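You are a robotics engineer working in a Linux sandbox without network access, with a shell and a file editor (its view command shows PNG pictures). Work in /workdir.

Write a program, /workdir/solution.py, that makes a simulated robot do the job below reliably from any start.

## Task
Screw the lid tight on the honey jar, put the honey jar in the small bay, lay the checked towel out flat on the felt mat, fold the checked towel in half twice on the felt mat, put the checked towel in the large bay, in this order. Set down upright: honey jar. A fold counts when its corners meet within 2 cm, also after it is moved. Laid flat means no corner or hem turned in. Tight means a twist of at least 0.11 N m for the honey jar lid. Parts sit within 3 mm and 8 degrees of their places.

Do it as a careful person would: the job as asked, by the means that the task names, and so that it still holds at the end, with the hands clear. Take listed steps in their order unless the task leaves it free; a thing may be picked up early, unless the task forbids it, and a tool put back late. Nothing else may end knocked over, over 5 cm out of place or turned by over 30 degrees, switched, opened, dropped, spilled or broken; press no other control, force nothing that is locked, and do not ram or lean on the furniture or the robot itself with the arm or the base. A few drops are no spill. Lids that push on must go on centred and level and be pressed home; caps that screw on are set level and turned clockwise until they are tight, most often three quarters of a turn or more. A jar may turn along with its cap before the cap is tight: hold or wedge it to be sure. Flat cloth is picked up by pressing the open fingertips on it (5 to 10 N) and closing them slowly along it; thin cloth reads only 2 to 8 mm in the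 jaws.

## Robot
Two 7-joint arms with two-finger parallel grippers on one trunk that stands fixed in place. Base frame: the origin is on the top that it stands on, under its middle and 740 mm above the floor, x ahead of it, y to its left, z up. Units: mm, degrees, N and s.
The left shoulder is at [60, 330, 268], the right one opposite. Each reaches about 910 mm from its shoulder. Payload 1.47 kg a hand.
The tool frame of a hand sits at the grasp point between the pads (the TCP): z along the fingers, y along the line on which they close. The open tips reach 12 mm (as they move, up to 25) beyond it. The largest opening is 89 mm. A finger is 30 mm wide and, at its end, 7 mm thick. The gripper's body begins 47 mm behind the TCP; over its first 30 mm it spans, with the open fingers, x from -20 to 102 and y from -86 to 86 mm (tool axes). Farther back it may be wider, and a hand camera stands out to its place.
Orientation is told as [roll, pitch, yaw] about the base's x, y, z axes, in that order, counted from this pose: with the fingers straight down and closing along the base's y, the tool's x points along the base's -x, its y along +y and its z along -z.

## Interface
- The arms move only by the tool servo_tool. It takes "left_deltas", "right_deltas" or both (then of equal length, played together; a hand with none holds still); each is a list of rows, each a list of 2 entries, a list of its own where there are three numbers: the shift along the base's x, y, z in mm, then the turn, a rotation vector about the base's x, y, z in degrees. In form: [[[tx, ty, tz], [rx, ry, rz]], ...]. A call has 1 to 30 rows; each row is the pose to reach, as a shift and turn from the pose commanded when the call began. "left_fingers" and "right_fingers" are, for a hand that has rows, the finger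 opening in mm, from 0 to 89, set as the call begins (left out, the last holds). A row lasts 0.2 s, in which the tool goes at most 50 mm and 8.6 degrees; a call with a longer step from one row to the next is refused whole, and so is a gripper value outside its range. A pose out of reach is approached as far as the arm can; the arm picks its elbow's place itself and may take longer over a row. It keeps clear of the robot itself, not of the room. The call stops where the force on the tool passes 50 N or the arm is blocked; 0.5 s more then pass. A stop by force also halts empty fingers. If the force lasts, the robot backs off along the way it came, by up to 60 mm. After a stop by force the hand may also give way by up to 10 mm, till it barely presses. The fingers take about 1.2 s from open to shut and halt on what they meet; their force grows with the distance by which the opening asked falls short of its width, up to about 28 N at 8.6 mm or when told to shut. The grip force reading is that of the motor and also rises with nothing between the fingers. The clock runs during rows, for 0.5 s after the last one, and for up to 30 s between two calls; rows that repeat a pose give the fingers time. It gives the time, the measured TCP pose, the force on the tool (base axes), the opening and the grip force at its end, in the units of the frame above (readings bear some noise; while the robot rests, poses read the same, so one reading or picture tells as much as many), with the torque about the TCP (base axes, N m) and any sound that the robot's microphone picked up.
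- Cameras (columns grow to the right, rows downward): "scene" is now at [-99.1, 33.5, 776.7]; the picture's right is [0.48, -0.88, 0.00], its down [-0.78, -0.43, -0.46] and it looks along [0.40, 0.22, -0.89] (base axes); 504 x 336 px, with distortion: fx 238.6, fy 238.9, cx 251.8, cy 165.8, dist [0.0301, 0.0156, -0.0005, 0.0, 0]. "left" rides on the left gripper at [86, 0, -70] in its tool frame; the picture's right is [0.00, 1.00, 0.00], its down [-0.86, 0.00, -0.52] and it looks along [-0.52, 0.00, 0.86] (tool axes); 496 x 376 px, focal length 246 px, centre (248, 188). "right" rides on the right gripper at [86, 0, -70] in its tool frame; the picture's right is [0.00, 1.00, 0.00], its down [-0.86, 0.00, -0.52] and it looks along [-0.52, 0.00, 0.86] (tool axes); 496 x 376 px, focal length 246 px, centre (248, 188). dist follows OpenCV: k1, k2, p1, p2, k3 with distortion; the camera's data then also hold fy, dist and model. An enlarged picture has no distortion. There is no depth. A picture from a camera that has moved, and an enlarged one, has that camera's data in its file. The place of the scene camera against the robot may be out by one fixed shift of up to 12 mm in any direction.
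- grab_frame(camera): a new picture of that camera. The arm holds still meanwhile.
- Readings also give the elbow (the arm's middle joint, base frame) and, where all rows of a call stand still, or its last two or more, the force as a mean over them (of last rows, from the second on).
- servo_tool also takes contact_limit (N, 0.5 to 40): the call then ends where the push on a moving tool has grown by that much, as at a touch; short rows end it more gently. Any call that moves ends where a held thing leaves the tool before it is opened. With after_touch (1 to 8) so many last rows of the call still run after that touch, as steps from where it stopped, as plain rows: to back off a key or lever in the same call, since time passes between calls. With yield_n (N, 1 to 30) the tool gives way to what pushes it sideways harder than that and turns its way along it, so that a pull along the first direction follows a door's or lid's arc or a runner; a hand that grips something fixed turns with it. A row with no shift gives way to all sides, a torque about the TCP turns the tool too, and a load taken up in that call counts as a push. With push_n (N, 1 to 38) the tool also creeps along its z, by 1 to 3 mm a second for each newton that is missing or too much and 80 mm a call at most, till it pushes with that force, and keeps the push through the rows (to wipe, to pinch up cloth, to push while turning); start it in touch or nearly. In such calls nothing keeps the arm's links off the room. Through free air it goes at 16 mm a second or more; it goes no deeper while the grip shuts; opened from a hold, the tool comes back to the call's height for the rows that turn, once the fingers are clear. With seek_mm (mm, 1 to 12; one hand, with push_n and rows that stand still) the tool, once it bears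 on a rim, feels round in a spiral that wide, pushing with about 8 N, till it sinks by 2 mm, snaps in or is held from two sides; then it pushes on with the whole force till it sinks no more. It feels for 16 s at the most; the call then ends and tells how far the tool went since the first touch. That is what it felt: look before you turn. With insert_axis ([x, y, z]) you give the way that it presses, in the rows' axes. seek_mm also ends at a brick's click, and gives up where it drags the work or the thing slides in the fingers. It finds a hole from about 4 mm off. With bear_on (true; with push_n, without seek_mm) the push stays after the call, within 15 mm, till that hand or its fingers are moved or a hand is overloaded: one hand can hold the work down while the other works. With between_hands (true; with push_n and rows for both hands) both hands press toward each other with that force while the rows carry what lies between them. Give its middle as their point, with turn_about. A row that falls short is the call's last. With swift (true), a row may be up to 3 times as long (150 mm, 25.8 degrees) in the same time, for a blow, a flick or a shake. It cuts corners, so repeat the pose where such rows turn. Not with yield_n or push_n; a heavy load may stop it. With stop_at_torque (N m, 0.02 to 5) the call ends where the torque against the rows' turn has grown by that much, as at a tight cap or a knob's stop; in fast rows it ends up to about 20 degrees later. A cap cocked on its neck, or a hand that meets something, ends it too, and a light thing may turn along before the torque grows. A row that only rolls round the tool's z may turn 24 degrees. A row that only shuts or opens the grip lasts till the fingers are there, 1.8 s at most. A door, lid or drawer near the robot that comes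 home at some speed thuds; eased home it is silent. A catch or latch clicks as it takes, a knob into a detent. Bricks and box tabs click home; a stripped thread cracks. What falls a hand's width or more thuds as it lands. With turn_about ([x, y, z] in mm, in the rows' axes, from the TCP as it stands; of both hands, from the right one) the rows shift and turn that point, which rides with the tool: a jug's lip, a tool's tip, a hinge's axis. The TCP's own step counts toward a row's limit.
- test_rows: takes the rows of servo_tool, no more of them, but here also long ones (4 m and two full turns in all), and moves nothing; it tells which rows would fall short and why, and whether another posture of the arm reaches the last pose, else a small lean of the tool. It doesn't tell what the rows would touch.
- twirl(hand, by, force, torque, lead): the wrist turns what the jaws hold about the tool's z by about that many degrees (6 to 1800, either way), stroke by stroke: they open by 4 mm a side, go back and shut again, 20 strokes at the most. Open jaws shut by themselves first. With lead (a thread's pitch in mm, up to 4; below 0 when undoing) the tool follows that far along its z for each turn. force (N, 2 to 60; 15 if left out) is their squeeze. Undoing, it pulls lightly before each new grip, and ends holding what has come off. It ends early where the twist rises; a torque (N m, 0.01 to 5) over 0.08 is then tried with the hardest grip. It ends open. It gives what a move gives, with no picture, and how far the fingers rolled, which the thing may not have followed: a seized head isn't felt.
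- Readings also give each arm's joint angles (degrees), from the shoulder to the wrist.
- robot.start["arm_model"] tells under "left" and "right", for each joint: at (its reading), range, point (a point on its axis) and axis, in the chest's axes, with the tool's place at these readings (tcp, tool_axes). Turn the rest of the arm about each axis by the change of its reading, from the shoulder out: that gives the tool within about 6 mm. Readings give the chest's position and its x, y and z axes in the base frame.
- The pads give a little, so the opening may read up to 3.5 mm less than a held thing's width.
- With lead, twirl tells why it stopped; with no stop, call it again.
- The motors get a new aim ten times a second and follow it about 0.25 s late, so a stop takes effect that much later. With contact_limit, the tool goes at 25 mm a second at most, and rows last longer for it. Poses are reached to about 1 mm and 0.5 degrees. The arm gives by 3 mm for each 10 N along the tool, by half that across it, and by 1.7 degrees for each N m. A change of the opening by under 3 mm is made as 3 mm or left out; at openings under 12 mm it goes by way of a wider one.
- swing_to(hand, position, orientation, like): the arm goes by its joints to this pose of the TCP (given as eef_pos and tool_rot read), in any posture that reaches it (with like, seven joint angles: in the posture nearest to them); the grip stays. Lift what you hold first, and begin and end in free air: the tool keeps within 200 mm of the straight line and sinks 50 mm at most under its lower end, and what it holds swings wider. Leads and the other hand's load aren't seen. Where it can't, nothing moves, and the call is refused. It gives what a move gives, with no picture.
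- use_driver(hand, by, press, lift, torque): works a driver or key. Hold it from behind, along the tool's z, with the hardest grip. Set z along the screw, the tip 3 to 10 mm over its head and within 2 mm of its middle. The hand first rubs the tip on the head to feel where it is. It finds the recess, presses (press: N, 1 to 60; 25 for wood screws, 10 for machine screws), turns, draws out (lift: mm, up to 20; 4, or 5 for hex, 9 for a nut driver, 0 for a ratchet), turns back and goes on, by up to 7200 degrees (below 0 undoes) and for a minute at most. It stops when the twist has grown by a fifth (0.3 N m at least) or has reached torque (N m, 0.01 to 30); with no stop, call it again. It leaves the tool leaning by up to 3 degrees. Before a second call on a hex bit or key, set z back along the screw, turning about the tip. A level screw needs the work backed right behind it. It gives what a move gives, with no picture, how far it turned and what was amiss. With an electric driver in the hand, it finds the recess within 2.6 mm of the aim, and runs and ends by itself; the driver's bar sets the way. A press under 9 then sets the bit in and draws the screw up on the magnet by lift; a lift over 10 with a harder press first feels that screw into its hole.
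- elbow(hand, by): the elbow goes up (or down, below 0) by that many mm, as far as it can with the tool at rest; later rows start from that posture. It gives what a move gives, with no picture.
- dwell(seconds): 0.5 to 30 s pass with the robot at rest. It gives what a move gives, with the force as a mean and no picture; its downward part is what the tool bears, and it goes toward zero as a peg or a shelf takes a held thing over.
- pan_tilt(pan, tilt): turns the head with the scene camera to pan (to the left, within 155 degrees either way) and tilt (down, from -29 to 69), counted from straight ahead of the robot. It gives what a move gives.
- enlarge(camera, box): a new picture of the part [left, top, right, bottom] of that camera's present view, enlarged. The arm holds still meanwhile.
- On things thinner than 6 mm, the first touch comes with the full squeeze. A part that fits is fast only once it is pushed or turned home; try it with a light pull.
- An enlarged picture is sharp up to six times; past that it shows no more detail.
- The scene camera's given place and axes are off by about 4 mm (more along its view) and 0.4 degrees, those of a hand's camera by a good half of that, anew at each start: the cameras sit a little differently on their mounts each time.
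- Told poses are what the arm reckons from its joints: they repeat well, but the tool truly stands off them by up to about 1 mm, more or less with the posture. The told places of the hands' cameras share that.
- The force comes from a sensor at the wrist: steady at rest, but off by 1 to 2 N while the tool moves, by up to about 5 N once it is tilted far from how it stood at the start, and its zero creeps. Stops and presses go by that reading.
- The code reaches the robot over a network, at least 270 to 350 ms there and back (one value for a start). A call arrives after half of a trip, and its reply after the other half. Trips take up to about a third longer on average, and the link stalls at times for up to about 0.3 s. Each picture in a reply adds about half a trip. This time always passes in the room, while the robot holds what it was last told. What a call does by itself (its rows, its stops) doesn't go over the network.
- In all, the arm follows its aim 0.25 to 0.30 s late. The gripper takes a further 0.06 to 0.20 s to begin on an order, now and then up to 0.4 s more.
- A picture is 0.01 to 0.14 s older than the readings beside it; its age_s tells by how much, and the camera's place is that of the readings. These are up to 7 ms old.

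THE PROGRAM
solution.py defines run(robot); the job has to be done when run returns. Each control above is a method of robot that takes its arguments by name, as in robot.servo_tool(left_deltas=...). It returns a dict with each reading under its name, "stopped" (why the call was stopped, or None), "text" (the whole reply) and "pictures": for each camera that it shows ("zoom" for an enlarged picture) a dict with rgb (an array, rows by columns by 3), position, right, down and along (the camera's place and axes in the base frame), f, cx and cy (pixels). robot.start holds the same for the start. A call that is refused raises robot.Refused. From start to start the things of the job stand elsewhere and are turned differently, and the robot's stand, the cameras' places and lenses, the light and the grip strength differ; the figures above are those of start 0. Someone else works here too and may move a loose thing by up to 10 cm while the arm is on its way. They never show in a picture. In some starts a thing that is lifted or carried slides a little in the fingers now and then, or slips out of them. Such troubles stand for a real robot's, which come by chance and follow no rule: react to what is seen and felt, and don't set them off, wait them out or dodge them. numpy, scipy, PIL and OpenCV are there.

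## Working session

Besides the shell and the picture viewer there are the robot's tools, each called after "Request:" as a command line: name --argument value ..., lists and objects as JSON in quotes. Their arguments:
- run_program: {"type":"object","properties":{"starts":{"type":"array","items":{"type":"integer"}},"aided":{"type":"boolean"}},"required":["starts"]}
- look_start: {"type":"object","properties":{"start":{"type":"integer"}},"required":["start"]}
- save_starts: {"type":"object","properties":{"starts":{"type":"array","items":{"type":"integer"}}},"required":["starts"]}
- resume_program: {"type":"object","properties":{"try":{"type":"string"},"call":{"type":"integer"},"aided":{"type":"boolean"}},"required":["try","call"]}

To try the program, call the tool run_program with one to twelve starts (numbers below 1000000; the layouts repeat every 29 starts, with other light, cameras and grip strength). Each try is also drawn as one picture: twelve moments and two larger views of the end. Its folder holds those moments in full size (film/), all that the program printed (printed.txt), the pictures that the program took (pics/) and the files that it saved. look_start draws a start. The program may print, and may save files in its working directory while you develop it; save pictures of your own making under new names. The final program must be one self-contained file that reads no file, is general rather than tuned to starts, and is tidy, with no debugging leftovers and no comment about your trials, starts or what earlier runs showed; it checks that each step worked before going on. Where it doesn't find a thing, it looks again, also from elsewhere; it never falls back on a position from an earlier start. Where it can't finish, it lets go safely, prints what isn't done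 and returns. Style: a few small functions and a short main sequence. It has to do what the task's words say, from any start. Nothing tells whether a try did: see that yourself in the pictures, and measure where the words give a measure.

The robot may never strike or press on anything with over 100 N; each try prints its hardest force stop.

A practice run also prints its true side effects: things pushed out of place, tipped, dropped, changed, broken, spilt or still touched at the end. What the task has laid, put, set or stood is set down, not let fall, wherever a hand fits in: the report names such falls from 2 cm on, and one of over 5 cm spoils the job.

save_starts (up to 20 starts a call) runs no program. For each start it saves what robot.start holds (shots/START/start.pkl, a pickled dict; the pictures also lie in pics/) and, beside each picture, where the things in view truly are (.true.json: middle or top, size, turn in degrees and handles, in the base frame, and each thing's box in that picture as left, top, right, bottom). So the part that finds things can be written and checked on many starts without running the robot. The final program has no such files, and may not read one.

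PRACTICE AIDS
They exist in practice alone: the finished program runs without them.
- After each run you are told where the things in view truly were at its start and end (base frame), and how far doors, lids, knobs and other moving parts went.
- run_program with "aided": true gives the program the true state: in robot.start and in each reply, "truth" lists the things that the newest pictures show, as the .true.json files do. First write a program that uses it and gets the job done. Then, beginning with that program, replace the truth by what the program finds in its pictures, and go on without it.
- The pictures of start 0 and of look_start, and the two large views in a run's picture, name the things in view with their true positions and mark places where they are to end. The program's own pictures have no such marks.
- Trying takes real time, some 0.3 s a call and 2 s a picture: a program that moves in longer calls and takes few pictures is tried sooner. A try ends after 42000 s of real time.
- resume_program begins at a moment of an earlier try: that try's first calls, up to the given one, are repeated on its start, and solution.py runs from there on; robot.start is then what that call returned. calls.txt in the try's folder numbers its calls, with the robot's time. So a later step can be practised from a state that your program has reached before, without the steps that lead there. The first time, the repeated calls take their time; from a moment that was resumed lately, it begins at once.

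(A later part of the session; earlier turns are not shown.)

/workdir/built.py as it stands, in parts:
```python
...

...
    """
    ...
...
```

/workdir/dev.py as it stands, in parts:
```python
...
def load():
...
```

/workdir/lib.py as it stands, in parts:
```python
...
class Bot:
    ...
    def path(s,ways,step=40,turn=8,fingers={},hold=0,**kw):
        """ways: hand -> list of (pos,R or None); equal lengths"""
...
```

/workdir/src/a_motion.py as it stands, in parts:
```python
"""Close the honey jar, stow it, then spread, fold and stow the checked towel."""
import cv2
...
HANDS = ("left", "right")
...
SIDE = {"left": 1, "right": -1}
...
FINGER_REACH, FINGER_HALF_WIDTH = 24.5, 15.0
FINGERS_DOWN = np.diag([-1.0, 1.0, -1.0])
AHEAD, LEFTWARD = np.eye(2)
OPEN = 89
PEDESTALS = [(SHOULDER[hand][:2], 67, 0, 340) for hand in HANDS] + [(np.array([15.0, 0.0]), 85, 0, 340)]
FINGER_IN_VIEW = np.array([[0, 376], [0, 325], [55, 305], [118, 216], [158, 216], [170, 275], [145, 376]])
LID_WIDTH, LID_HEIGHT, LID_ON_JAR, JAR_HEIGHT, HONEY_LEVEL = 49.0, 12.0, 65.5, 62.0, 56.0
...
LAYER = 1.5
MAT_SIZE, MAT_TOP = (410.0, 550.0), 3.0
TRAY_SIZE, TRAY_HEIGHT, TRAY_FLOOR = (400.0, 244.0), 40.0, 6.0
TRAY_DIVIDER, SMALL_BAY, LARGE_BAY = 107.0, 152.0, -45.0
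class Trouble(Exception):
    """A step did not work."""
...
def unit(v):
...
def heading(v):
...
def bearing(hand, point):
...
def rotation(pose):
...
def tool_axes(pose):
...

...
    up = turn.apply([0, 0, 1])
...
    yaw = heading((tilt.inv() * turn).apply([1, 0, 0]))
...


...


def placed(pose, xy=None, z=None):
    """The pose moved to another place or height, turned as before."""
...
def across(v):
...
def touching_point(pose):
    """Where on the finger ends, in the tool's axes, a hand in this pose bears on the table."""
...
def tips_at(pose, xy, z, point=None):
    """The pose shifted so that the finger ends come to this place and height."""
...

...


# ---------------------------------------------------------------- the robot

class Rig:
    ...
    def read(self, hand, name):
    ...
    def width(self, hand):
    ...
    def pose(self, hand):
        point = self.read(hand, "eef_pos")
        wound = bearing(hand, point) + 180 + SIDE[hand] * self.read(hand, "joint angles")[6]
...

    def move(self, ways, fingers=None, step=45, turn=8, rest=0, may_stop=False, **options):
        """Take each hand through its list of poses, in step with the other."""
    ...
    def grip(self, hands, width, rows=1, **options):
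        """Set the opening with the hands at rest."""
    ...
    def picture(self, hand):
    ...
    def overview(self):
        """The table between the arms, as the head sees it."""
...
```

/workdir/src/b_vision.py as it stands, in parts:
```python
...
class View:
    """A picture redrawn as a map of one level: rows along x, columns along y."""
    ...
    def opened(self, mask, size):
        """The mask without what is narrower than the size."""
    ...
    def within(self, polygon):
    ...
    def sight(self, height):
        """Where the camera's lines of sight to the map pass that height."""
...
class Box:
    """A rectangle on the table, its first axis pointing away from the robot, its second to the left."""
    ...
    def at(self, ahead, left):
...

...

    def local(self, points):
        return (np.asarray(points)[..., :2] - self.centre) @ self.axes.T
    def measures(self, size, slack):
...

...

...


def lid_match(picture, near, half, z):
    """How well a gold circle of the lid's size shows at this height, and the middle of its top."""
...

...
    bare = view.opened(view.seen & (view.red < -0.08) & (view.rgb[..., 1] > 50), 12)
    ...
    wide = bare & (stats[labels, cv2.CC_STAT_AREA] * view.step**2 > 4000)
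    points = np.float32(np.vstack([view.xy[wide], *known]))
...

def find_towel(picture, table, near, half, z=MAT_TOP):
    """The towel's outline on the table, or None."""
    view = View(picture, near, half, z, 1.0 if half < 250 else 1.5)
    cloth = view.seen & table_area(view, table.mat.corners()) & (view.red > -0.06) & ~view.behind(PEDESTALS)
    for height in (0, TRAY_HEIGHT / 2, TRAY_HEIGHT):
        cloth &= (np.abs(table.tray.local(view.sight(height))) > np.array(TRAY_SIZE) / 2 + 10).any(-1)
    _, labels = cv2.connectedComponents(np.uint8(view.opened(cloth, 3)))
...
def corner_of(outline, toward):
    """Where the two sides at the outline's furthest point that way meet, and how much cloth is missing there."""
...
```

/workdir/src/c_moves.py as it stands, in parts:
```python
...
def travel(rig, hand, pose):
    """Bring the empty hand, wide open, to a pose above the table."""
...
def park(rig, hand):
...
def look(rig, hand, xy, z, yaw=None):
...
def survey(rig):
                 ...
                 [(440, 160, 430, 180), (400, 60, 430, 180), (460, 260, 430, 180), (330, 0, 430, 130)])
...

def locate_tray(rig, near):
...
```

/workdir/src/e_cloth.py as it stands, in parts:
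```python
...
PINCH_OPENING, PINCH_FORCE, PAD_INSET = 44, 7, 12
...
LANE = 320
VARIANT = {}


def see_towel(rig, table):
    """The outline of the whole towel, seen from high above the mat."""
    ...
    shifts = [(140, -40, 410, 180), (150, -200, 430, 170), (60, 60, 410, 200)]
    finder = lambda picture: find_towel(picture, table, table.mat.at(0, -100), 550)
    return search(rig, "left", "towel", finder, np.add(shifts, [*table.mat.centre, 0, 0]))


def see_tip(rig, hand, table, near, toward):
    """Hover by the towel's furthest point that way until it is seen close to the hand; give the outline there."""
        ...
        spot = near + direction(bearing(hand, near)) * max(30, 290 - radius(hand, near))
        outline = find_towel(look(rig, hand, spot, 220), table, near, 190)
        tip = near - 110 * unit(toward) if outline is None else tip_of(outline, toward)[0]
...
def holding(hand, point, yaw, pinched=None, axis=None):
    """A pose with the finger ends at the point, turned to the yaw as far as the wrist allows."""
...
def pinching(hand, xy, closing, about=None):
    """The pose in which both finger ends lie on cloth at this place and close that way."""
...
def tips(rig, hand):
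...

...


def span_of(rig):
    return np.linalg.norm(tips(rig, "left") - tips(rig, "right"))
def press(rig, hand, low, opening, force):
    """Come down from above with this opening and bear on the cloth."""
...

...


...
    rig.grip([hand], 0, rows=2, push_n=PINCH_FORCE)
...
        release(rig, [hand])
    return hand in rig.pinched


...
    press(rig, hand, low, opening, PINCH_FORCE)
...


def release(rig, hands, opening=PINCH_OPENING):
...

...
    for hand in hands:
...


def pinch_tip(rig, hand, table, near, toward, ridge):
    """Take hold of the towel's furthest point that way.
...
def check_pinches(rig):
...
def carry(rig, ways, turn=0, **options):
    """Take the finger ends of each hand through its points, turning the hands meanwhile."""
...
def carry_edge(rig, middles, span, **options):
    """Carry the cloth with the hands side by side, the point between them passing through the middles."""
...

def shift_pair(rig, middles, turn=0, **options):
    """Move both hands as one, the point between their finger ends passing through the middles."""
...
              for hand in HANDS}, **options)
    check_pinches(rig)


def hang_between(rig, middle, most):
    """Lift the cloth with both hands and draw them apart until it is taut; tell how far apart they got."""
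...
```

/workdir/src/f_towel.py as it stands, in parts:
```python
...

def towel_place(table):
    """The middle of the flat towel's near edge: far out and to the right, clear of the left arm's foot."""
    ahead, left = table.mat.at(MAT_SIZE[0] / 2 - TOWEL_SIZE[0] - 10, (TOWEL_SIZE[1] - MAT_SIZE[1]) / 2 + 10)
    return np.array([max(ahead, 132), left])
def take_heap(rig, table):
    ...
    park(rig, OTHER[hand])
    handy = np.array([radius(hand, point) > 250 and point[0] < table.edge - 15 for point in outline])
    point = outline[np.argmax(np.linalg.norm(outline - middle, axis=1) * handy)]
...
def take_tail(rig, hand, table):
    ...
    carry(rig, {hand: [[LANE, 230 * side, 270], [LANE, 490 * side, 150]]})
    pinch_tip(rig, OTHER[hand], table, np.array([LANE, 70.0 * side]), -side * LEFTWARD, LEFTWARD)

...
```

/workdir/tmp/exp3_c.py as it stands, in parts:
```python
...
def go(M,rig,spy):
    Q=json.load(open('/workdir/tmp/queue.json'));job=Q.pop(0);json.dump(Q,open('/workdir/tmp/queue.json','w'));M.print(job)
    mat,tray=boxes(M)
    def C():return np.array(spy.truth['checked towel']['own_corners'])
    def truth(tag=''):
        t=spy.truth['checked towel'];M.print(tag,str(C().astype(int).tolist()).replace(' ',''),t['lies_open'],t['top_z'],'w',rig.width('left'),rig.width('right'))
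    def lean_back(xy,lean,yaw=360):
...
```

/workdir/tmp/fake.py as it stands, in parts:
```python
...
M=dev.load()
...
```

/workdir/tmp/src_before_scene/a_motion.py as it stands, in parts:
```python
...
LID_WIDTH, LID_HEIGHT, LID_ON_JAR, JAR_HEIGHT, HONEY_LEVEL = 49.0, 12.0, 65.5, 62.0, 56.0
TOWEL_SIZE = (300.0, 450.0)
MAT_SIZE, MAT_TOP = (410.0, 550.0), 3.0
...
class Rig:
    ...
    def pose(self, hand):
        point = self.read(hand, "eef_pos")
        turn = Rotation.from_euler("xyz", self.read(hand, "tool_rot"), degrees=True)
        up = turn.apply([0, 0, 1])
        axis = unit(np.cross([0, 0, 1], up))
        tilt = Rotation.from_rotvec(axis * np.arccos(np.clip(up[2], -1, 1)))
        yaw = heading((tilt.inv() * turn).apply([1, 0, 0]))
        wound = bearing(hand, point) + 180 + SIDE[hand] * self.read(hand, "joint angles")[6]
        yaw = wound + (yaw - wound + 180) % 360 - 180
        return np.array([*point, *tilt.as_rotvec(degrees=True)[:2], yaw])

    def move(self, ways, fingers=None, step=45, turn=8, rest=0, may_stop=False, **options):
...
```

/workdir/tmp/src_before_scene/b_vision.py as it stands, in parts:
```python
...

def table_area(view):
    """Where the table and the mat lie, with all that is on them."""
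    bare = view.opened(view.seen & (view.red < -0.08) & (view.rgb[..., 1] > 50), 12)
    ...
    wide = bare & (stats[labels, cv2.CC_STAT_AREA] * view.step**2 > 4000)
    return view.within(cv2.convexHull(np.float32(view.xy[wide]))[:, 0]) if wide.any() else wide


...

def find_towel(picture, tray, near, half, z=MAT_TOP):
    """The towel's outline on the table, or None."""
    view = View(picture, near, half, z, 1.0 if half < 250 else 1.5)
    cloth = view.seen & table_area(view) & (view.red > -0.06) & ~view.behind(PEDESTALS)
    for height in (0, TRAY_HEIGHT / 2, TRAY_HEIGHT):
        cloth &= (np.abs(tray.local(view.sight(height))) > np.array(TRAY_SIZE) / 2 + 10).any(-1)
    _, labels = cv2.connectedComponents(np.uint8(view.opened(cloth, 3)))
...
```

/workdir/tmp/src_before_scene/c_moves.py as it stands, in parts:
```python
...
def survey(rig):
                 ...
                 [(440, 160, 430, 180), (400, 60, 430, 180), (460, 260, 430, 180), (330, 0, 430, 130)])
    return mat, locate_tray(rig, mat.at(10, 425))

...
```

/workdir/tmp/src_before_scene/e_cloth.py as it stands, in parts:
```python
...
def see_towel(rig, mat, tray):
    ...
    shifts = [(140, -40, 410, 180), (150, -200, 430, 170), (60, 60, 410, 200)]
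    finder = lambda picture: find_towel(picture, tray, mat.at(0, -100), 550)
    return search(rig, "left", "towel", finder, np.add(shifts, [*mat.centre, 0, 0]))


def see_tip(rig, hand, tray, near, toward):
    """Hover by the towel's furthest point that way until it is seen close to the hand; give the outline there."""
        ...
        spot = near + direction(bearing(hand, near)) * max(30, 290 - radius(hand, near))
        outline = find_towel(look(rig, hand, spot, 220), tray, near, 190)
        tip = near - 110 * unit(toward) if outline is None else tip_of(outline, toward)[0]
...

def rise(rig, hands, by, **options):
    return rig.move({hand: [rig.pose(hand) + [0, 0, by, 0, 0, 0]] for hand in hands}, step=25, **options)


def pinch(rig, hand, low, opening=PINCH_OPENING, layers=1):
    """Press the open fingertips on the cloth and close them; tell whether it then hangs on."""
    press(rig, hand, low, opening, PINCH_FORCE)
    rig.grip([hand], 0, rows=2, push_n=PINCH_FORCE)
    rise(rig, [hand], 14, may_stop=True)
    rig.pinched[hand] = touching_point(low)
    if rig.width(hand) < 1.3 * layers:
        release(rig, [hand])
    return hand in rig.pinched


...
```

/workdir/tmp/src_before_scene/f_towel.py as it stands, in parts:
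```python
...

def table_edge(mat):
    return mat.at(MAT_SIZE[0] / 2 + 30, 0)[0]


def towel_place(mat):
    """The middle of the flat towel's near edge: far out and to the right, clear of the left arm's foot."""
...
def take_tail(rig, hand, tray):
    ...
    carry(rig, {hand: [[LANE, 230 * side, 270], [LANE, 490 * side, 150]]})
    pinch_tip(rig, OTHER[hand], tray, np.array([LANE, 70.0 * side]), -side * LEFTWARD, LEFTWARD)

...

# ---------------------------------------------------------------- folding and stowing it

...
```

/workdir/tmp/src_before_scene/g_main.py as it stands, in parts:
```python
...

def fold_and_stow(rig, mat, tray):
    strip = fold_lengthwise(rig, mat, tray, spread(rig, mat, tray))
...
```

View /workdir/tmp/m.png

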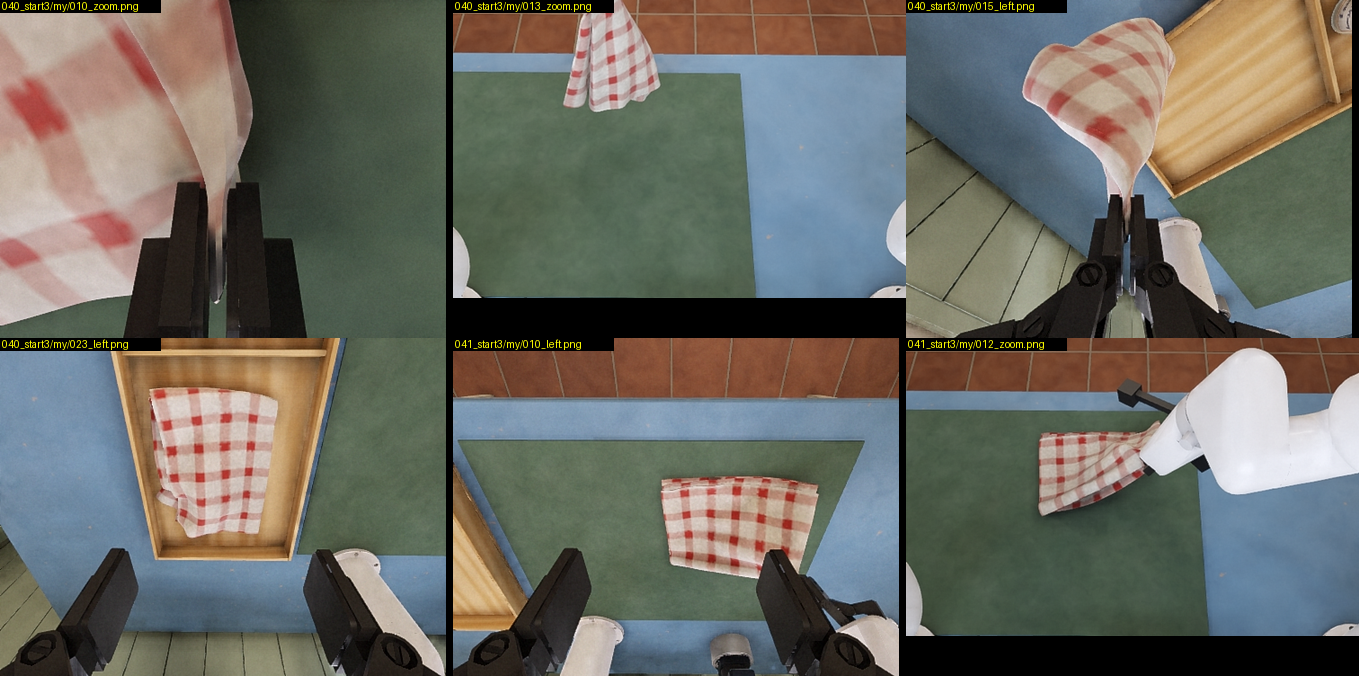

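```bash
cd /workdir; cp -r src tmp/src_before_scene; python3 - <<'EOF'
import re
def sub(f,pairs):
    s=open(f).read()
    for a,b in pairs:
        assert a in s,(f,a)
        s=s.replace(a,b)
    open(f,'w').write(s)
sub('src/a_motion.py',[
("TOWEL_SIZE = (300.0, 450.0)","TOWEL_SIZE = (325.0, 452.0)"),
('''def placed(pose''','''def as_pose(point, turn, about):
    """The pose for this rotation, with the yaw counted nearest to `about`."""
    up = turn.apply([0, 0, 1])
    tilt = Rotation.from_rotvec(unit(np.cross([0, 0, 1], up)) * np.arccos(np.clip(up[2], -1, 1)))
    yaw = heading((tilt.inv() * turn).apply([1, 0, 0]))
    return np.array([*point, *tilt.as_rotvec(degrees=True)[:2], about + (yaw - about + 180) % 360 - 180])


def swivel(pose, pivot, target, turn=(0, 0, 0)):
    """The pose turned about the pivot by a rotation vector, and shifted so that the pivot comes to the target."""
    spin = Rotation.from_rotvec(turn, degrees=True)
    return as_pose(target + spin.apply(pose[:3] - pivot), spin * rotation(pose), pose[5] + turn[2])


def placed(pose'''),
('''        turn = Rotation.from_euler("xyz", self.read(hand, "tool_rot"), degrees=True)
        up = turn.apply([0, 0, 1])
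        axis = unit(np.cross([0, 0, 1], up))
        tilt = Rotation.from_rotvec(axis * np.arccos(np.clip(up[2], -1, 1)))
        yaw = heading((tilt.inv() * turn).apply([1, 0, 0]))
        wound = bearing(hand, point) + 180 + SIDE[hand] * self.read(hand, "joint angles")[6]
        yaw = wound + (yaw - wound + 180) % 360 - 180
        return np.array([*point, *tilt.as_rotvec(degrees=True)[:2], yaw])
''','''        wound = bearing(hand, point) + 180 + SIDE[hand] * self.read(hand, "joint angles")[6]
        return as_pose(point, Rotation.from_euler("xyz", self.read(hand, "tool_rot"), degrees=True), wound)
'''),
('''# ---------------------------------------------------------------- the robot
''','''def leaning(xy, toward, lean, yaw, z=MAT_TOP + LAYER):
    """The pose with the wrist leaning that way, in which the lower corners of the finger ends come to this place."""
    pose = np.array([0, 0, 0, *(lean * across(toward)), yaw], float)
    return tips_at(pose, xy, z, [-FINGER_HALF_WIDTH * np.sign(tool_axes(pose)[2, 0]), 0, FINGER_REACH])


# ---------------------------------------------------------------- the robot
'''),
("MAT_SIZE, MAT_TOP =","LAYER = 1.5\nMAT_SIZE, MAT_TOP ="),
("OPEN = 89\n","AHEAD, LEFTWARD = np.eye(2)\nOPEN = 89\n"),
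])
sub('src/b_vision.py',[
('''def table_area(view):
    """Where the table and the mat lie, with all that is on them."""''','''def table_area(view, known=()):
    """Where the table and the mat lie, with all that is on them. Points known to be on the table count in."""'''),
('''    return view.within(cv2.convexHull(np.float32(view.xy[wide]))[:, 0]) if wide.any() else wide
''','''    points = np.float32([*view.xy[wide & ~view.opened(wide, 0)], *known])
    return view.within(cv2.convexHull(points)[:, 0]) if len(points) else wide
'''.replace("[*view.xy[wide & ~view.opened(wide, 0)], *known]","np.vstack([view.xy[wide], *known])")),
('def find_towel(picture, tray, near','def find_towel(picture, table, near'),
("cloth = view.seen & table_area(view) & (view.red > -0.06)","cloth = view.seen & table_area(view, table.mat.corners()) & (view.red > -0.06)"),
("np.abs(tray.local(view.sight(height)))","np.abs(table.tray.local(view.sight(height)))"),
('''    def local(self''','''    def corners(self):
        return [self.at(*self.size / 2 * [ahead, left]) for ahead in (1, -1) for left in (1, -1)]

    def local(self'''),
('''def lid_match(''','''class Table:
    """Where the mat and the tray are, and how far ahead the table ends."""

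    def __init__(self, mat, tray):
        self.mat, self.tray = mat, tray
        self.edge = mat.at(MAT_SIZE[0] / 2 + 30, 0)[0]


def lid_match('''),
])
sub('src/c_moves.py',[("    return mat, locate_tray(rig, mat.at(10, 425))","    return Table(mat, locate_tray(rig, mat.at(10, 425)))")])
sub('src/e_cloth.py',[("LAYER = 1.5\n",""),("AHEAD, LEFTWARD = np.eye(2)\n",""),("rig, mat, tray","rig, table"),("hand, tray,","hand, table,"),("picture, tray, mat.at","picture, table, table.mat.at"),("[*mat.centre","[*table.mat.centre"),("220), tray,","220), table,"),
('''def rise(rig, hands, by, **options):
    return rig.move({hand: [rig.pose(hand) + [0, 0, by, 0, 0, 0]] for hand in hands}, step=25, **options)
''','''def rise(rig, hands, by):
    """Raise the hands, also past the stop that comes when cloth slides out of them."""
    goals = {hand: [rig.pose(hand) + [0, 0, by, 0, 0, 0]] for hand in hands}
    if rig.move(goals, step=25, may_stop=True):
        rig.move(goals, step=25, may_stop=True)
'''),
('''def pinch(rig, hand, low, opening=PINCH_OPENING, layers=1):
    """Press the open fingertips on the cloth and close them; tell whether it then hangs on."""
    press(rig, hand, low, opening, PINCH_FORCE)
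    rig.grip([hand], 0, rows=2, push_n=PINCH_FORCE)
    rise(rig, [hand], 14, may_stop=True)
    rig.pinched[hand] = touching_point(low)
    if rig.width(hand) < 1.3 * layers:
        release(rig, [hand])
    return hand in rig.pinched
''','''def nip(rig, hand):
    """Close the fingers along the cloth that they bear on; tell whether it then hangs on."""
    rig.grip([hand], 0, rows=2, push_n=PINCH_FORCE)
    rise(rig, [hand], 14)
    rig.pinched[hand] = touching_point(rig.pose(hand))
    if rig.width(hand) < 1.3:
        release(rig, [hand])
    return hand in rig.pinched


def pinch(rig, hand, low, opening=PINCH_OPENING):
    press(rig, hand, low, opening, PINCH_FORCE)
    return nip(rig, hand)
'''),
])
s=open('src/f_towel.py').read()
s=s[:s.index('# ---------------------------------------------------------------- folding')]
s=s.replace('''def table_edge(mat):
    return mat.at(MAT_SIZE[0] / 2 + 30, 0)[0]


''','').replace('table_edge(mat)','table.edge').replace('rig, mat, tray','rig, table').replace('hand, tray','hand, table').replace('OTHER[hand], tray','OTHER[hand], table').replace('picture, tray','picture, table').replace('(rig, mat','(rig, table').replace('towel_place(mat)','towel_place(table)').replace('= mat.at(','= table.mat.at(')
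open('src/f_towel.py','w').write(s)
EOF
git -C /workdir status >/dev/null 2>&1; mv src/g_main.py src/h_main.py
cat > src/g_fold.py <<'EOF'
# ---------------------------------------------------------------- folding and stowing the towel

STRIP_SIZE, PACKET_SIZE = (TOWEL_SIZE[0] / 2, TOWEL_SIZE[1]), (TOWEL_SIZE[0] / 2, TOWEL_SIZE[1] / 2)
CLAMP_DEPTH = 35


def see_side(rig, hand, table, near, outward, height, yaw, level=MAT_TOP):
    """The middle of the towel's side that faces outward, the way it truly faces, and the outline."""
    outline = find_towel(look(rig, hand, near, height, yaw), table, near, 1.3 * height + 40, level)
    if outline is None:
        raise Trouble("the towel was not where it had been")
    ends = [corner_of(outline, 0.6 * outward + way * across(outward))[0] for way in (1, -1)]
    middle, outward = sum(ends) / 2, across(unit(ends[1] - ends[0]))
    close = outline[(np.abs((outline - middle) @ across(outward)) < 25) & ((outline - middle) @ outward > -45)]
    if not len(close):
        raise Trouble("the towel's side is not straight")
    print("side", ends)
    return middle + outward * np.median((close - middle) @ outward), outward, outline


def check_size(rig, table, size, name):
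    outline = see_towel(rig, table)
    box = Box(outline)
    print(name, box.centre, box.size, cv2.contourArea(np.float32(outline)) / box.size.prod())
    if not box.measures(size, 45):
        raise Trouble(f"the {name} fold is not even")
    return box


def fold_lengthwise(rig, table, corners):
    """Lift the towel by the middles of its short sides, so that the halves hang together, and lay it down again."""
    for hand in HANDS:
        middle, yaw = (corners[1, SIDE[hand]] + corners[-1, SIDE[hand]]) / 2, 180 + 90 * SIDE[hand]
        middle, outward, _ = see_side(rig, hand, table, middle, SIDE[hand] * LEFTWARD, 160, yaw)
        if not pinch(rig, hand, pinching(hand, middle - PAD_INSET * outward, across(outward), yaw)):
            raise Trouble("the towel's side could not be pinched")
    x, y, _ = between_tips(rig)
    span = hang_between(rig, [x, y, 180], span_of(rig) + 8) - 3
    carry_edge(rig, [[table.edge + 45, y, 180], [table.edge + 45, y, 50]], span)
    carry_edge(rig, [[table.edge - 130, y, 30], [table.edge - 200, y, MAT_TOP + 5]], span, step=25)
    release(rig, HANDS, 30)
    return check_size(rig, table, STRIP_SIZE, "first")


def pinch_hems(rig, hem, outward):
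    """Pinch both layers at the strip's open side, and tell whether the lower one came along.

    A pinch takes only what it touches. So the near corners of the fingers draw the upper
    hem back, and the hand then rocks onto their far corners, which land on the lower hem.
    """
    yaw = 180 + heading(outward)
    press(rig, "left", leaning(hem - 13 * outward, -outward, 7, yaw, MAT_TOP + 2 * LAYER), PINCH_OPENING, 4)
    rig.go("left", rig.pose("left") - [*(VARIANT.get("drag", 20) * outward), 0, 0, 0, 0], step=6, push_n=4)
    rig.go("left", leaning(hem - VARIANT.get("far", 3) * outward, outward, 18, yaw), turn=6, rest=2, push_n=PINCH_FORCE)
    rig.picture("left")
    if not nip(rig, "left"):
        return False
    rise(rig, ["left"], 36)
    beneath = View(rig.picture("left"), hem - 22 * outward, 7, MAT_TOP)
    rise(rig, ["left"], -36)
    print("beneath", (beneath.red > -0.06).mean(), beneath.red.mean(), beneath.rgb.mean((0, 1)), rig.width("left"))
    if (beneath.red > -0.06).mean() > 0.5:
        release(rig, ["left"])
    return "left" in rig.pinched


def hold_middle(rig, table, strip):
    """Take the strip by its middle: the hems in the left hand, the crease in the right."""
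    for _ in range(2):
        hem, outward, outline = see_side(rig, "left", table, strip.at(strip.size[0] / 2 - 20, 0), AHEAD, 230, 180, 5)
        if pinch_hems(rig, hem, outward):
            break
    else:
        raise Trouble("the strip's hems could not be pinched")
    depth = ((hem - outline[np.abs((outline - hem) @ across(outward)) < 25]) @ outward).max()
    low = leaning(hem - (depth - 9) * outward, -outward, 17, 360 + heading(outward))
    travel(rig, "right", low + [-60, -120, 120, 0, 0, 0])
    rig.go("right", low + [-25, 0, 75, 0, 0, 0], fingers=PINCH_OPENING)
    if not pinch(rig, "right", low):
        raise Trouble("the strip's crease could not be pinched")


def fold_across(rig, table, strip):
    """Lift the strip by its middle and lay it down doubled, with the new crease to the left."""
    hold_middle(rig, table, strip)
    x, y, _ = between_tips(rig)
    shift_pair(rig, [[x, y, 80]], step=30)
    apart = unit(tips(rig, "right") - tips(rig, "left"))
    rig.go("right", rig.pose("right") + [*(20 * apart), 0, 0, 0], contact_limit=1.5, may_stop=True)
    shift_pair(rig, [[x, y, 250]], step=30)
    x, end = table.edge - 160, max(200, table.mat.centre[1] - 45)
    shift_pair(rig, [[x, end - 280, 240]], -heading(-apart), rest=3)
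    rig.picture("left")
    shift_pair(rig, [[x, end - 150, 140], [x, end - 45, 45]], step=25)
    slant = {"left": VARIANT.get("slant", 45), "right": 15}
    rig.move({hand: [swivel(rig.pose(hand), tips(rig, hand), [tips(rig, hand)[0], end, 20], [-slant[hand], 0, 0])]
              for hand in HANDS}, step=12, turn=6)
    slip_off(rig, HANDS)
    rig.go("right", rig.pose("right") + [-30, -150, 50, 0, 0, 0])
    return check_size(rig, table, PACKET_SIZE, "second")


def clamp_packet(rig, table, packet):
    """Take all layers of the folded towel flat between the left fingers, at the middle of its second crease.

    The right hand raises the corner at which all layers are joined, so that a finger fits beneath.
    """
    near = packet.at(0, packet.size[1] / 2 - 20)
    crease, outward, outline = see_side(rig, "left", table, near, LEFTWARD, 170, 180, 9)
    along = -across(outward)
    inward, yaw = unit(along - outward), heading(along)
    slanted = lambda inset, z: tips_at(np.array([0, 0, 0, *(48 * across(outward)), 180 + yaw]), crease - inset * outward, z, TIP_MIDDLE)
    rig.go("left", slanted(-70, 130), fingers=70)
    low = leaning(corner_of(outline, -inward)[0] + 20 * inward, -inward, 25, 315 + yaw, MAT_TOP + 2 * LAYER)
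    travel(rig, "right", low + [-40, -40, 120, 0, 0, 0])
    if not pinch(rig, "right", low, 56):
        raise Trouble("the folded towel's corner could not be pinched")
    rig.go("right", leaning(tips(rig, "right")[:2] + 12 * inward, -along, 33, 345 + yaw, 90), step=20)
    rig.go("left", slanted(-45, 40))
    rig.picture("left")
    rig.go("left", slanted(45, 40), step=15)
    rig.picture("left")
    rig.grip(["left"], 0)
    rig.picture("left")
    rig.pinched["left"] = TIP_MIDDLE
    slip_off(rig, ["right"])
    rig.go("right", rig.pose("right") + [-20, -150, 40, 0, 0, 0])
    check_pinches(rig)
    return outward


def stow_towel(rig, table, packet):
    """Lay the folded towel in the large bay."""
    outward = clamp_packet(rig, table, packet)
    length, start, yaw = PACKET_SIZE[1] - CLAMP_DEPTH, tips(rig, "left"), rig.pose("left")[5]
    upright = lambda xy, z, yaw: holding("left", [*xy, z], yaw, TIP_MIDDLE)
    rig.go("left", upright(start[:2] - 30 * outward, 110, yaw), upright(start[:2] - 120 * outward, length + 10, yaw),
           upright(start[:2] - 130 * outward, length + 70, yaw), step=25)
    rig.overview()
    park(rig, "right")
    way = table.tray.axes[0]
    end, yaw = table.tray.at(LARGE_BAY + PACKET_SIZE[1] / 2 - CLAMP_DEPTH - 8, 0), 270 + heading(way)
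    carry(rig, {"left": [[*table.tray.at(30, -160), length + 70], [*(end - (length + 15) * way), length + 60]]},
          yaw - rig.pose("left")[5], step=30, rest=4)
    rig.picture("left")
    carry(rig, {"left": [[*(end - (length + 15) * way), length + 20], [*(end - 0.65 * length * way), 0.72 * length], [*(end - 40 * way), 50]]}, step=20)
    rig.go("left", swivel(rig.pose("left"), tips(rig, "left"), [*end, TRAY_FLOOR + 15], [*(25 * across(way)), 0]), step=12, turn=6)
    slip_off(rig, ["left"])
    look(rig, "left", table.tray.at(LARGE_BAY + 60, 0), 260, 180)
EOF
python3 - <<'EOF'
s=open('/workdir/src/e_cloth.py').read()
s=s.replace('''def span_of(rig):''','''def between_tips(rig):
    return (tips(rig, "left") + tips(rig, "right")) / 2


def span_of(rig):''')
s=s.replace('''def pinch_tip(''','''def slip_off(rig, hands):
    """Open a little and draw the fingers back along themselves, so that the cloth stays as it lies."""
    rig.grip(hands, 22, rows=3)
    goals = {hand: [rig.pose(hand) - [*(75 * tool_axes(rig.pose(hand))[:, 2]), 0, 0, 0]] for hand in hands}
    if rig.move(goals, step=20, may_stop=True):
        rig.move(goals, step=20, may_stop=True)
    for hand in hands:
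        del rig.pinched[hand]


def pinch_tip(''')
s=s.replace('''def hang_between(''','''def shift_pair(rig, middles, turn=0, **options):
    """Move both hands as one, the point between their finger ends passing through the middles."""
    shares = np.linspace(0, turn, len(middles) + 1)[1:]
    rig.move({hand: [swivel(rig.pose(hand), between_tips(rig), middle, [0, 0, share]) for middle, share in zip(middles, shares)]
              for hand in HANDS}, **options)
    check_pinches(rig)


def hang_between(''')
s=s.replace("LANE = 320\n","TIP_MIDDLE = np.array([0, 0, FINGER_REACH])\nLANE = 320\n")
open('/workdir/src/e_cloth.py','w').write(s)
s=open('/workdir/src/g_fold.py').read()
s=s.replace('''    slanted = lambda inset, z: tips_at(np.array([0, 0, 0, *(48 * across(outward)), 180 + yaw]), crease - inset * outward, z, TIP_MIDDLE)
''','''    slanted = lambda inset, z: tips_at(leaning(crease, outward, 48, 180 + yaw), crease - inset * outward, z, TIP_MIDDLE)
''')
open('/workdir/src/g_fold.py','w').write(s)
EOF
cp tmp/exp3.py tmp/exp3_c.py; cat > tmp/exp3.py <<'EOF'
import numpy as np,json
def go(M,rig,spy):
    Q=json.load(open('/workdir/tmp/queue.json'));job=Q.pop(0);json.dump(Q,open('/workdir/tmp/queue.json','w'));M.print(job)
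    def box(c,size):return M.Box([np.array(c[:2])+np.array(size)/2*[a,b] for a in(1,-1) for b in(1,-1)])
    c=np.array(job.get('mat',[315,160]));table=M.Table(box(c,M.MAT_SIZE),box(c+[10,425],M.TRAY_SIZE))
    M.VARIANT.update(job.get('v',{}))
    def C():return np.array(spy.truth['checked towel']['own_corners'])
    def truth(tag=''):
        t=spy.truth['checked towel'];M.print(tag,str(C().astype(int).tolist()).replace(' ',''),t['lies_open'],t['top_z'],'gap',int(max(np.linalg.norm(a-b) for a in C() for b in C())))
    exec(job['do'],{**vars(M),**locals()})
EOF
cat > tmp/queue.json <<'EOF'
[{"do":"p=fold_across(rig,table,box([430,120],STRIP_SIZE));truth('folded');stow_towel(rig,table,p);truth('end')"}]
EOF
python3 -c "
import dev;M=dev.load();print('ok')"; python3 -m pyflakes built.py 2>/dev/null | head; cat tmp/fake.py | head -50
```

```text
ok
# dry run with a kinematic stand-in, to catch plain coding errors
import sys,os,pickle;sys.path.insert(0,'/workdir');os.chdir('/workdir/tmp')
import dev,numpy as np,vis,glob
from scipy.spatial.transform import Rotation as R
M=dev.load()
class B(M.Box):
    def __init__(s,c,size): s.centre=np.array(c,float);s.size=np.array(size,float);s.axes=np.eye(2)
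class Fake:
    class Refused(Exception):pass
    def __init__(s):
        s.start=pickle.load(open('/workdir/shots/0/start.pkl','rb'));s.s={k:v for k,v in s.start.items() if k.startswith(('left','right'))};s.t=0;s.w=50;s.tq=0;s.n=0
    def setp(s,h,p,r):
        s.s[h+'_eef_pos']=list(p);s.s[h+'_tool_rot']=list(r.as_euler('xyz',degrees=True))
    def out(s): s.n+=1;return {**s.s,'stopped':None,'text':'','time':s.t}
    def servo_tool(s,**k):
        for h in M.HANDS:
            rows=k.get(h+'_deltas')
            if not rows: continue
            assert len(rows)<=30
            P=np.array([[0,0,0]]+[r[0] for r in rows]);Q=R.from_rotvec([[0,0,0]]+[r[1] for r in rows],degrees=True)
            assert np.linalg.norm(np.diff(P,axis=0),axis=1).max()<=50
            d=np.degrees((Q[1:]*Q[:-1].inv()).magnitude()).max();assert d<=8.6 or 'push_n' in k,d
            s.setp(h,np.add(s.s[h+'_eef_pos'],rows[-1][0]),Q[-1]*R.from_euler('xyz',s.s[h+'_tool_rot'],degrees=True))
            j=list(s.s[h+'_joint angles']);j[6]+=M.SIDE[h]*sum((Q[i+1]*Q[i].inv()).as_rotvec(degrees=True)[2] for i in range(len(rows)));s.s[h+'_joint angles']=j
            if h+'_fingers' in k: s.s[h+'_gripper_width']=k[h+'_fingers'] or s.w
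            if 'push_n' in k: s.s[h+'_force']=[0,0,-2.2]
            if 'stop_at_torque' in k: s.s[h+'_ft_torque']=[0,0,.2]
        s.t+=len(k.get('left_deltas') or k['right_deltas'])*.2+.9
        return s.out()
    def swing_to(s,hand,position,orientation,like):
        s.setp(hand,position,R.from_euler('xyz',orientation,degrees=True));s.s[hand+'_joint angles']=like;s.t+=3.5;return s.out()
    def grab_frame(s,camera): return {'pictures':{camera:None}}
import warnings;warnings.simplefilter('ignore')
f=Fake();rig=M.Rig(f);mat=B((265,110),(410,550));tray=B((275,535),(400,244))
M.find_mat=lambda p:mat;M.find_tray=lambda p:tray
M.find_lid=lambda p,near,half,levels=(12,):np.array([200.,-200,levels[0]]) if half>200 else np.array([*near[:2],levels[0]],float)
M.find_honey=lambda p,near,lid:np.array(near[:2],float)
M.find_jar=lambda p,near,half,lid=None:np.array([230.,-300]) if half>200 else np.array(near[:2],float)
def rect(c,a,b): 
    k=np.array([[a,b],[a,-b],[-a,-b],[-a,b],[a,b]])/2+c;return np.vstack([np.linspace(k[i],k[i+1],200)[:-1] for i in range(4)])
S={'o':rect([310,70],300,450)}
M.find_towel=lambda p,tray,near,half:S['o']
M.Rig.picture=lambda s,h:None;M.Rig.overview=lambda s:None
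M.upper_flap=lambda p,o:('right',np.array([480.,-90]))
def see_tip(rig,hand,tray,near,toward):
    M.look(rig,hand,near,220);return rect(near-np.where(toward>=0,1,-1)*[100,100],200,200)
M.see_tip=see_tip
if __name__=='__main__':
  for comb in(0,1):
    M.VARIANT.update(comb=comb,peel=20);f.w=50;f.t=0;f.s['right_force']=[0,0,0];f.s['right_ft_torque']=[0,0,0];S['o']=rect([310,70],300,450)
```

Request:
resume_program --try "019_start3" --call 164 --aided true

```text
start 3: the program ran to its end; ended at 389 s after 31 calls; force stops 0; side effects: none; picture: runs/042_start3/film.png
truly, at the start (base frame, mm): honey jar middle [442.0, -174.0, 31.0], turned -157.0 degrees; honey jar lid middle [188.0, -174.0, 6.0], turned -61.0 degrees; small bay top [477.0, 585.0, 6.0], turned 90.0 degrees; checked towel middle [339.0, 221.0, 26.0], its own corners [[237.0, 115.0, 5.0], [281.0, 251.0, 4.0], [437.0, 284.0, 4.0], [399.0, 149.0, 22.0]], 25% lying open; felt mat top [315.0, 160.0, 3.0], turned 90.0 degrees; large bay top [280.0, 585.0, 6.0], turned 90.0 degrees; gift tray middle [325.0, 585.0, 20.0], turned -90.0 degrees
truly, at the end (base frame, mm): honey jar middle [479.0, 583.0, 37.0], turned -129.0 degrees; honey jar lid middle [479.0, 583.0, 64.0], turned 54.0 degrees; small bay top [477.0, 585.0, 6.0], turned 90.0 degrees; checked towel middle [456.0, 121.0, 9.0], its own corners [[553.0, 283.0, 2.0], [559.0, -37.0, 2.0], [559.0, -47.0, 1.0], [552.0, 289.0, 1.0]], 44% lying open; felt mat top [315.0, 160.0, 3.0], turned 90.0 degrees
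18:47:47
{'do': "p=fold_across(rig,table,box([430,120],STRIP_SIZE));truth('folded');stow_towel(rig,table,p);truth('end')"}
side [array([515.2, 352.5]), array([ 509.6, -113.9])]
beneath 0.8214285714285714 -0.048606407 [33.2 33.7 25. ] 4.3
side [array([534.1, 322.2]), array([529.8, -86.2])]
beneath 0.7193877551020408 -0.055894993 [26.  26.7 20.6] 4.3
TROUBLE the strip's hems could not be pinched ['go', '<module>', 'fold_across', 'hold_middle']
18:55:30
```

```bash
cd /workdir; python3 mont.py tmp/m.png 4 0.8 runs/042_start3/my/*.png; grep '!' runs/042_start3/log.txt | cut -c1-200
```

```text
(no output)
```

View /workdir/tmp/m.png

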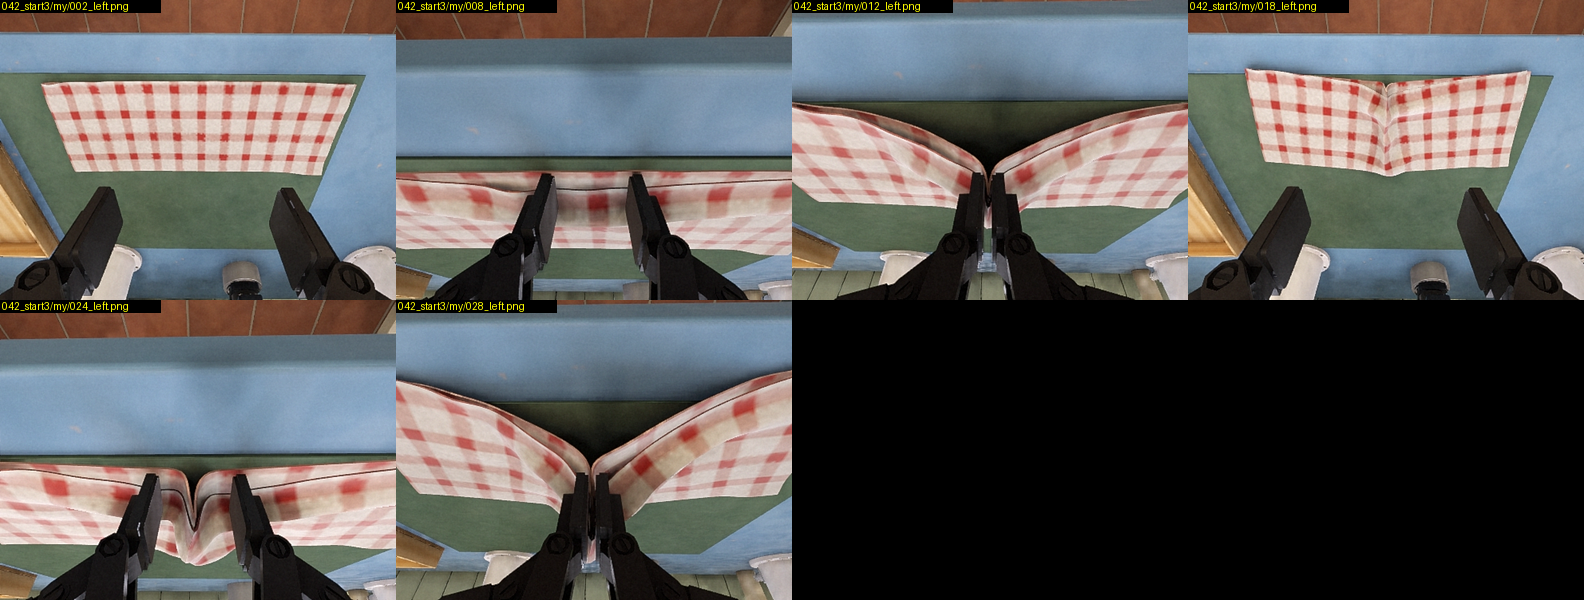

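```bash
cd /workdir; cat > tmp/pic.py <<'EOF'
import json,cv2,numpy as np,sys
sys.path.insert(0,'/workdir')
import dev
M=dev.load()
def pic(f):
    j=json.load(open(f.replace('.png','.json')));p={k:(np.array(v) if isinstance(v,list) else v) for k,v in j.items()}
    p['rgb']=cv2.imread(f)[...,::-1].copy()
    p['fingers']=[] if 'zoom' in f or 'scene' in f else [M.FINGER_IN_VIEW,M.FINGER_IN_VIEW*[-1,1]+[496,0]]
    return p
def box(c,size):return M.Box([np.array(c[:2])+np.array(size)/2*[a,b] for a in(1,-1) for b in(1,-1)])
def table(p):
    c=np.array(p['truth']['felt mat']['top'][:2]);return M.Table(box(c,M.MAT_SIZE),box(c+[10,425],M.TRAY_SIZE))
EOF
cd tmp; python3 - <<'EOF'
from pic import *
for f in ['034_start3/my/011_left.png','035_start3/my/011_left.png','042_start3/my/012_left.png','042_start3/my/028_left.png']:
    p=pic('../runs/'+f);v=M.View(p,(490,120),7,3);print(f,v.red.mean(),v.blue.mean(),v.rgb.mean((0,1)),np.percentile(p['rgb'][...,0],[50,90]))
EOF
cd ..; grep -n '^#' runs/042_start3/log.txt | sed -n '9,15p' | cut -c1-100
```

```text
034_start3/my/011_left.png 0.20157161 -0.11317422 [161.2 125.4 108.2] [128. 215.]
035_start3/my/011_left.png -0.089425206 -0.2142185 [37.8 40.1 29.8] [125. 218.]
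042_start3/my/012_left.png -0.050489813 -0.18384188 [29.7 30.3 23.1] [117. 213.]
042_start3/my/028_left.png -0.054435052 -0.15473844 [24.3 24.9 19.5] [108. 205.]
25:#9 t=357.3 r=205 servo_tool nip<pinch_hems push_n=7 left_fingers=0
28:#10 t=358.4 r=222 servo_tool rise<nip 
31:#11 t=359.7 r=234 servo_tool rise<pinch_hems 
34:#12 t=359.7 r=239 grab_frame pinch_hems<hold_middle camera=left
36:#13 t=361.5 r=254 servo_tool rise<pinch_hems 
40:#14 t=364.0 r=272 servo_tool release<pinch_hems left_fingers=44
43:#15 t=365.2 r=277 servo_tool rise<release 
```

```bash
cd /workdir; python3 - <<'EOF'
s=open('src/g_fold.py').read()
a=s.index('    beneath = View');b=s.index('def hold_middle')
s=s[:a]+'''    picture = rig.picture("left")
    rise(rig, ["left"], -36)
    shade = View(picture, hem - 22 * outward, 7, MAT_TOP).rgb[..., 0].mean() / np.percentile(picture["rgb"][..., 0], 90)
    print("beneath", shade, rig.width("left"))
    if shade > 0.38:
        release(rig, ["left"])
    return "left" in rig.pinched


'''+s[b:]
open('src/g_fold.py','w').write(s)
EOF
cat > tmp/queue.json <<'EOF'
[{"do":"""
EOF
python3 - <<'EOF'
import json
do='''
def hold_middle(rig,table,strip):
    rig.pinched['left']=touching_point(rig.pose('left'))
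    low=leaning(np.array([349+9.,119.5]),-AHEAD,17,360)
    travel(rig,"right",low+[-60,-120,120,0,0,0]);rig.go("right",low+[-25,0,75,0,0,0],fingers=44);pinch(rig,"right",low)
M.hold_middle=hold_middle
p=fold_across(rig,table,None);truth('folded');stow_towel(rig,table,p);truth('end')
'''
json.dump([{"do":do}],open('/workdir/tmp/queue.json','w'))
EOF
sed -i 's/;M.print(job)$/;M.print(job.get("v",""))/' tmp/exp3.py
```

```text
(no output)
```

Request:
resume_program --try "042_start3" --call 177 --aided true

```text
start 3: the program ran to its end; ended at 461 s after 48 calls; force stops 0; side effects: gift towel is still touched; picture: runs/043_start3/film.png
truly, at the start (base frame, mm): honey jar middle [442.0, -174.0, 31.0], turned -157.0 degrees; honey jar lid middle [188.0, -174.0, 6.0], turned -61.0 degrees; small bay top [477.0, 585.0, 6.0], turned 90.0 degrees; checked towel middle [339.0, 221.0, 26.0], its own corners [[237.0, 115.0, 5.0], [281.0, 251.0, 4.0], [437.0, 284.0, 4.0], [399.0, 149.0, 22.0]], 25% lying open; felt mat top [315.0, 160.0, 3.0], turned 90.0 degrees; large bay top [280.0, 585.0, 6.0], turned 90.0 degrees; gift tray middle [325.0, 585.0, 20.0], turned -90.0 degrees
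truly, at the end (base frame, mm): honey jar middle [479.0, 583.0, 37.0], turned -129.0 degrees; honey jar lid middle [479.0, 583.0, 64.0], turned 54.0 degrees; small bay top [477.0, 585.0, 6.0], turned 90.0 degrees; checked towel middle [239.0, 469.0, 145.0], its own corners [[258.0, 519.0, 50.0], [288.0, 475.0, 47.0], [282.0, 461.0, 39.0], [276.0, 462.0, 40.0]], 7% lying open; felt mat top [315.0, 160.0, 3.0], turned 90.0 degrees; gift tray middle [325.0, 585.0, 20.0], turned -90.0 degrees
22:07:06

second [373.1 107.2] [179.1 242.3] 0.9278593433908208
folded [[445,0,4],[454,-8,7],[453,-14,5],[447,-12,4]] 0.26 29.0 gap 16
side [array([304.8, 224. ]), array([469.2, 217.5])]
TROUBLE stopped in row 21 (left hand): the arm was blocked (forearm on something outside); the commanded pose is now the measured one ['go', '<module>', 'stow_towel', 'carry', 'move']
22:24:34
```

```bash
cd /workdir; python3 mont.py tmp/m.png 4 0.8 runs/043_start3/my/*.png; grep '!' runs/043_start3/log.txt | cut -c1-200
```

```text
      ! the left forearm leant on something, up to 42 N
      ! stopped in row 21 (left hand): the arm was blocked (forearm on something outside); the commanded pose is now the measured one
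```

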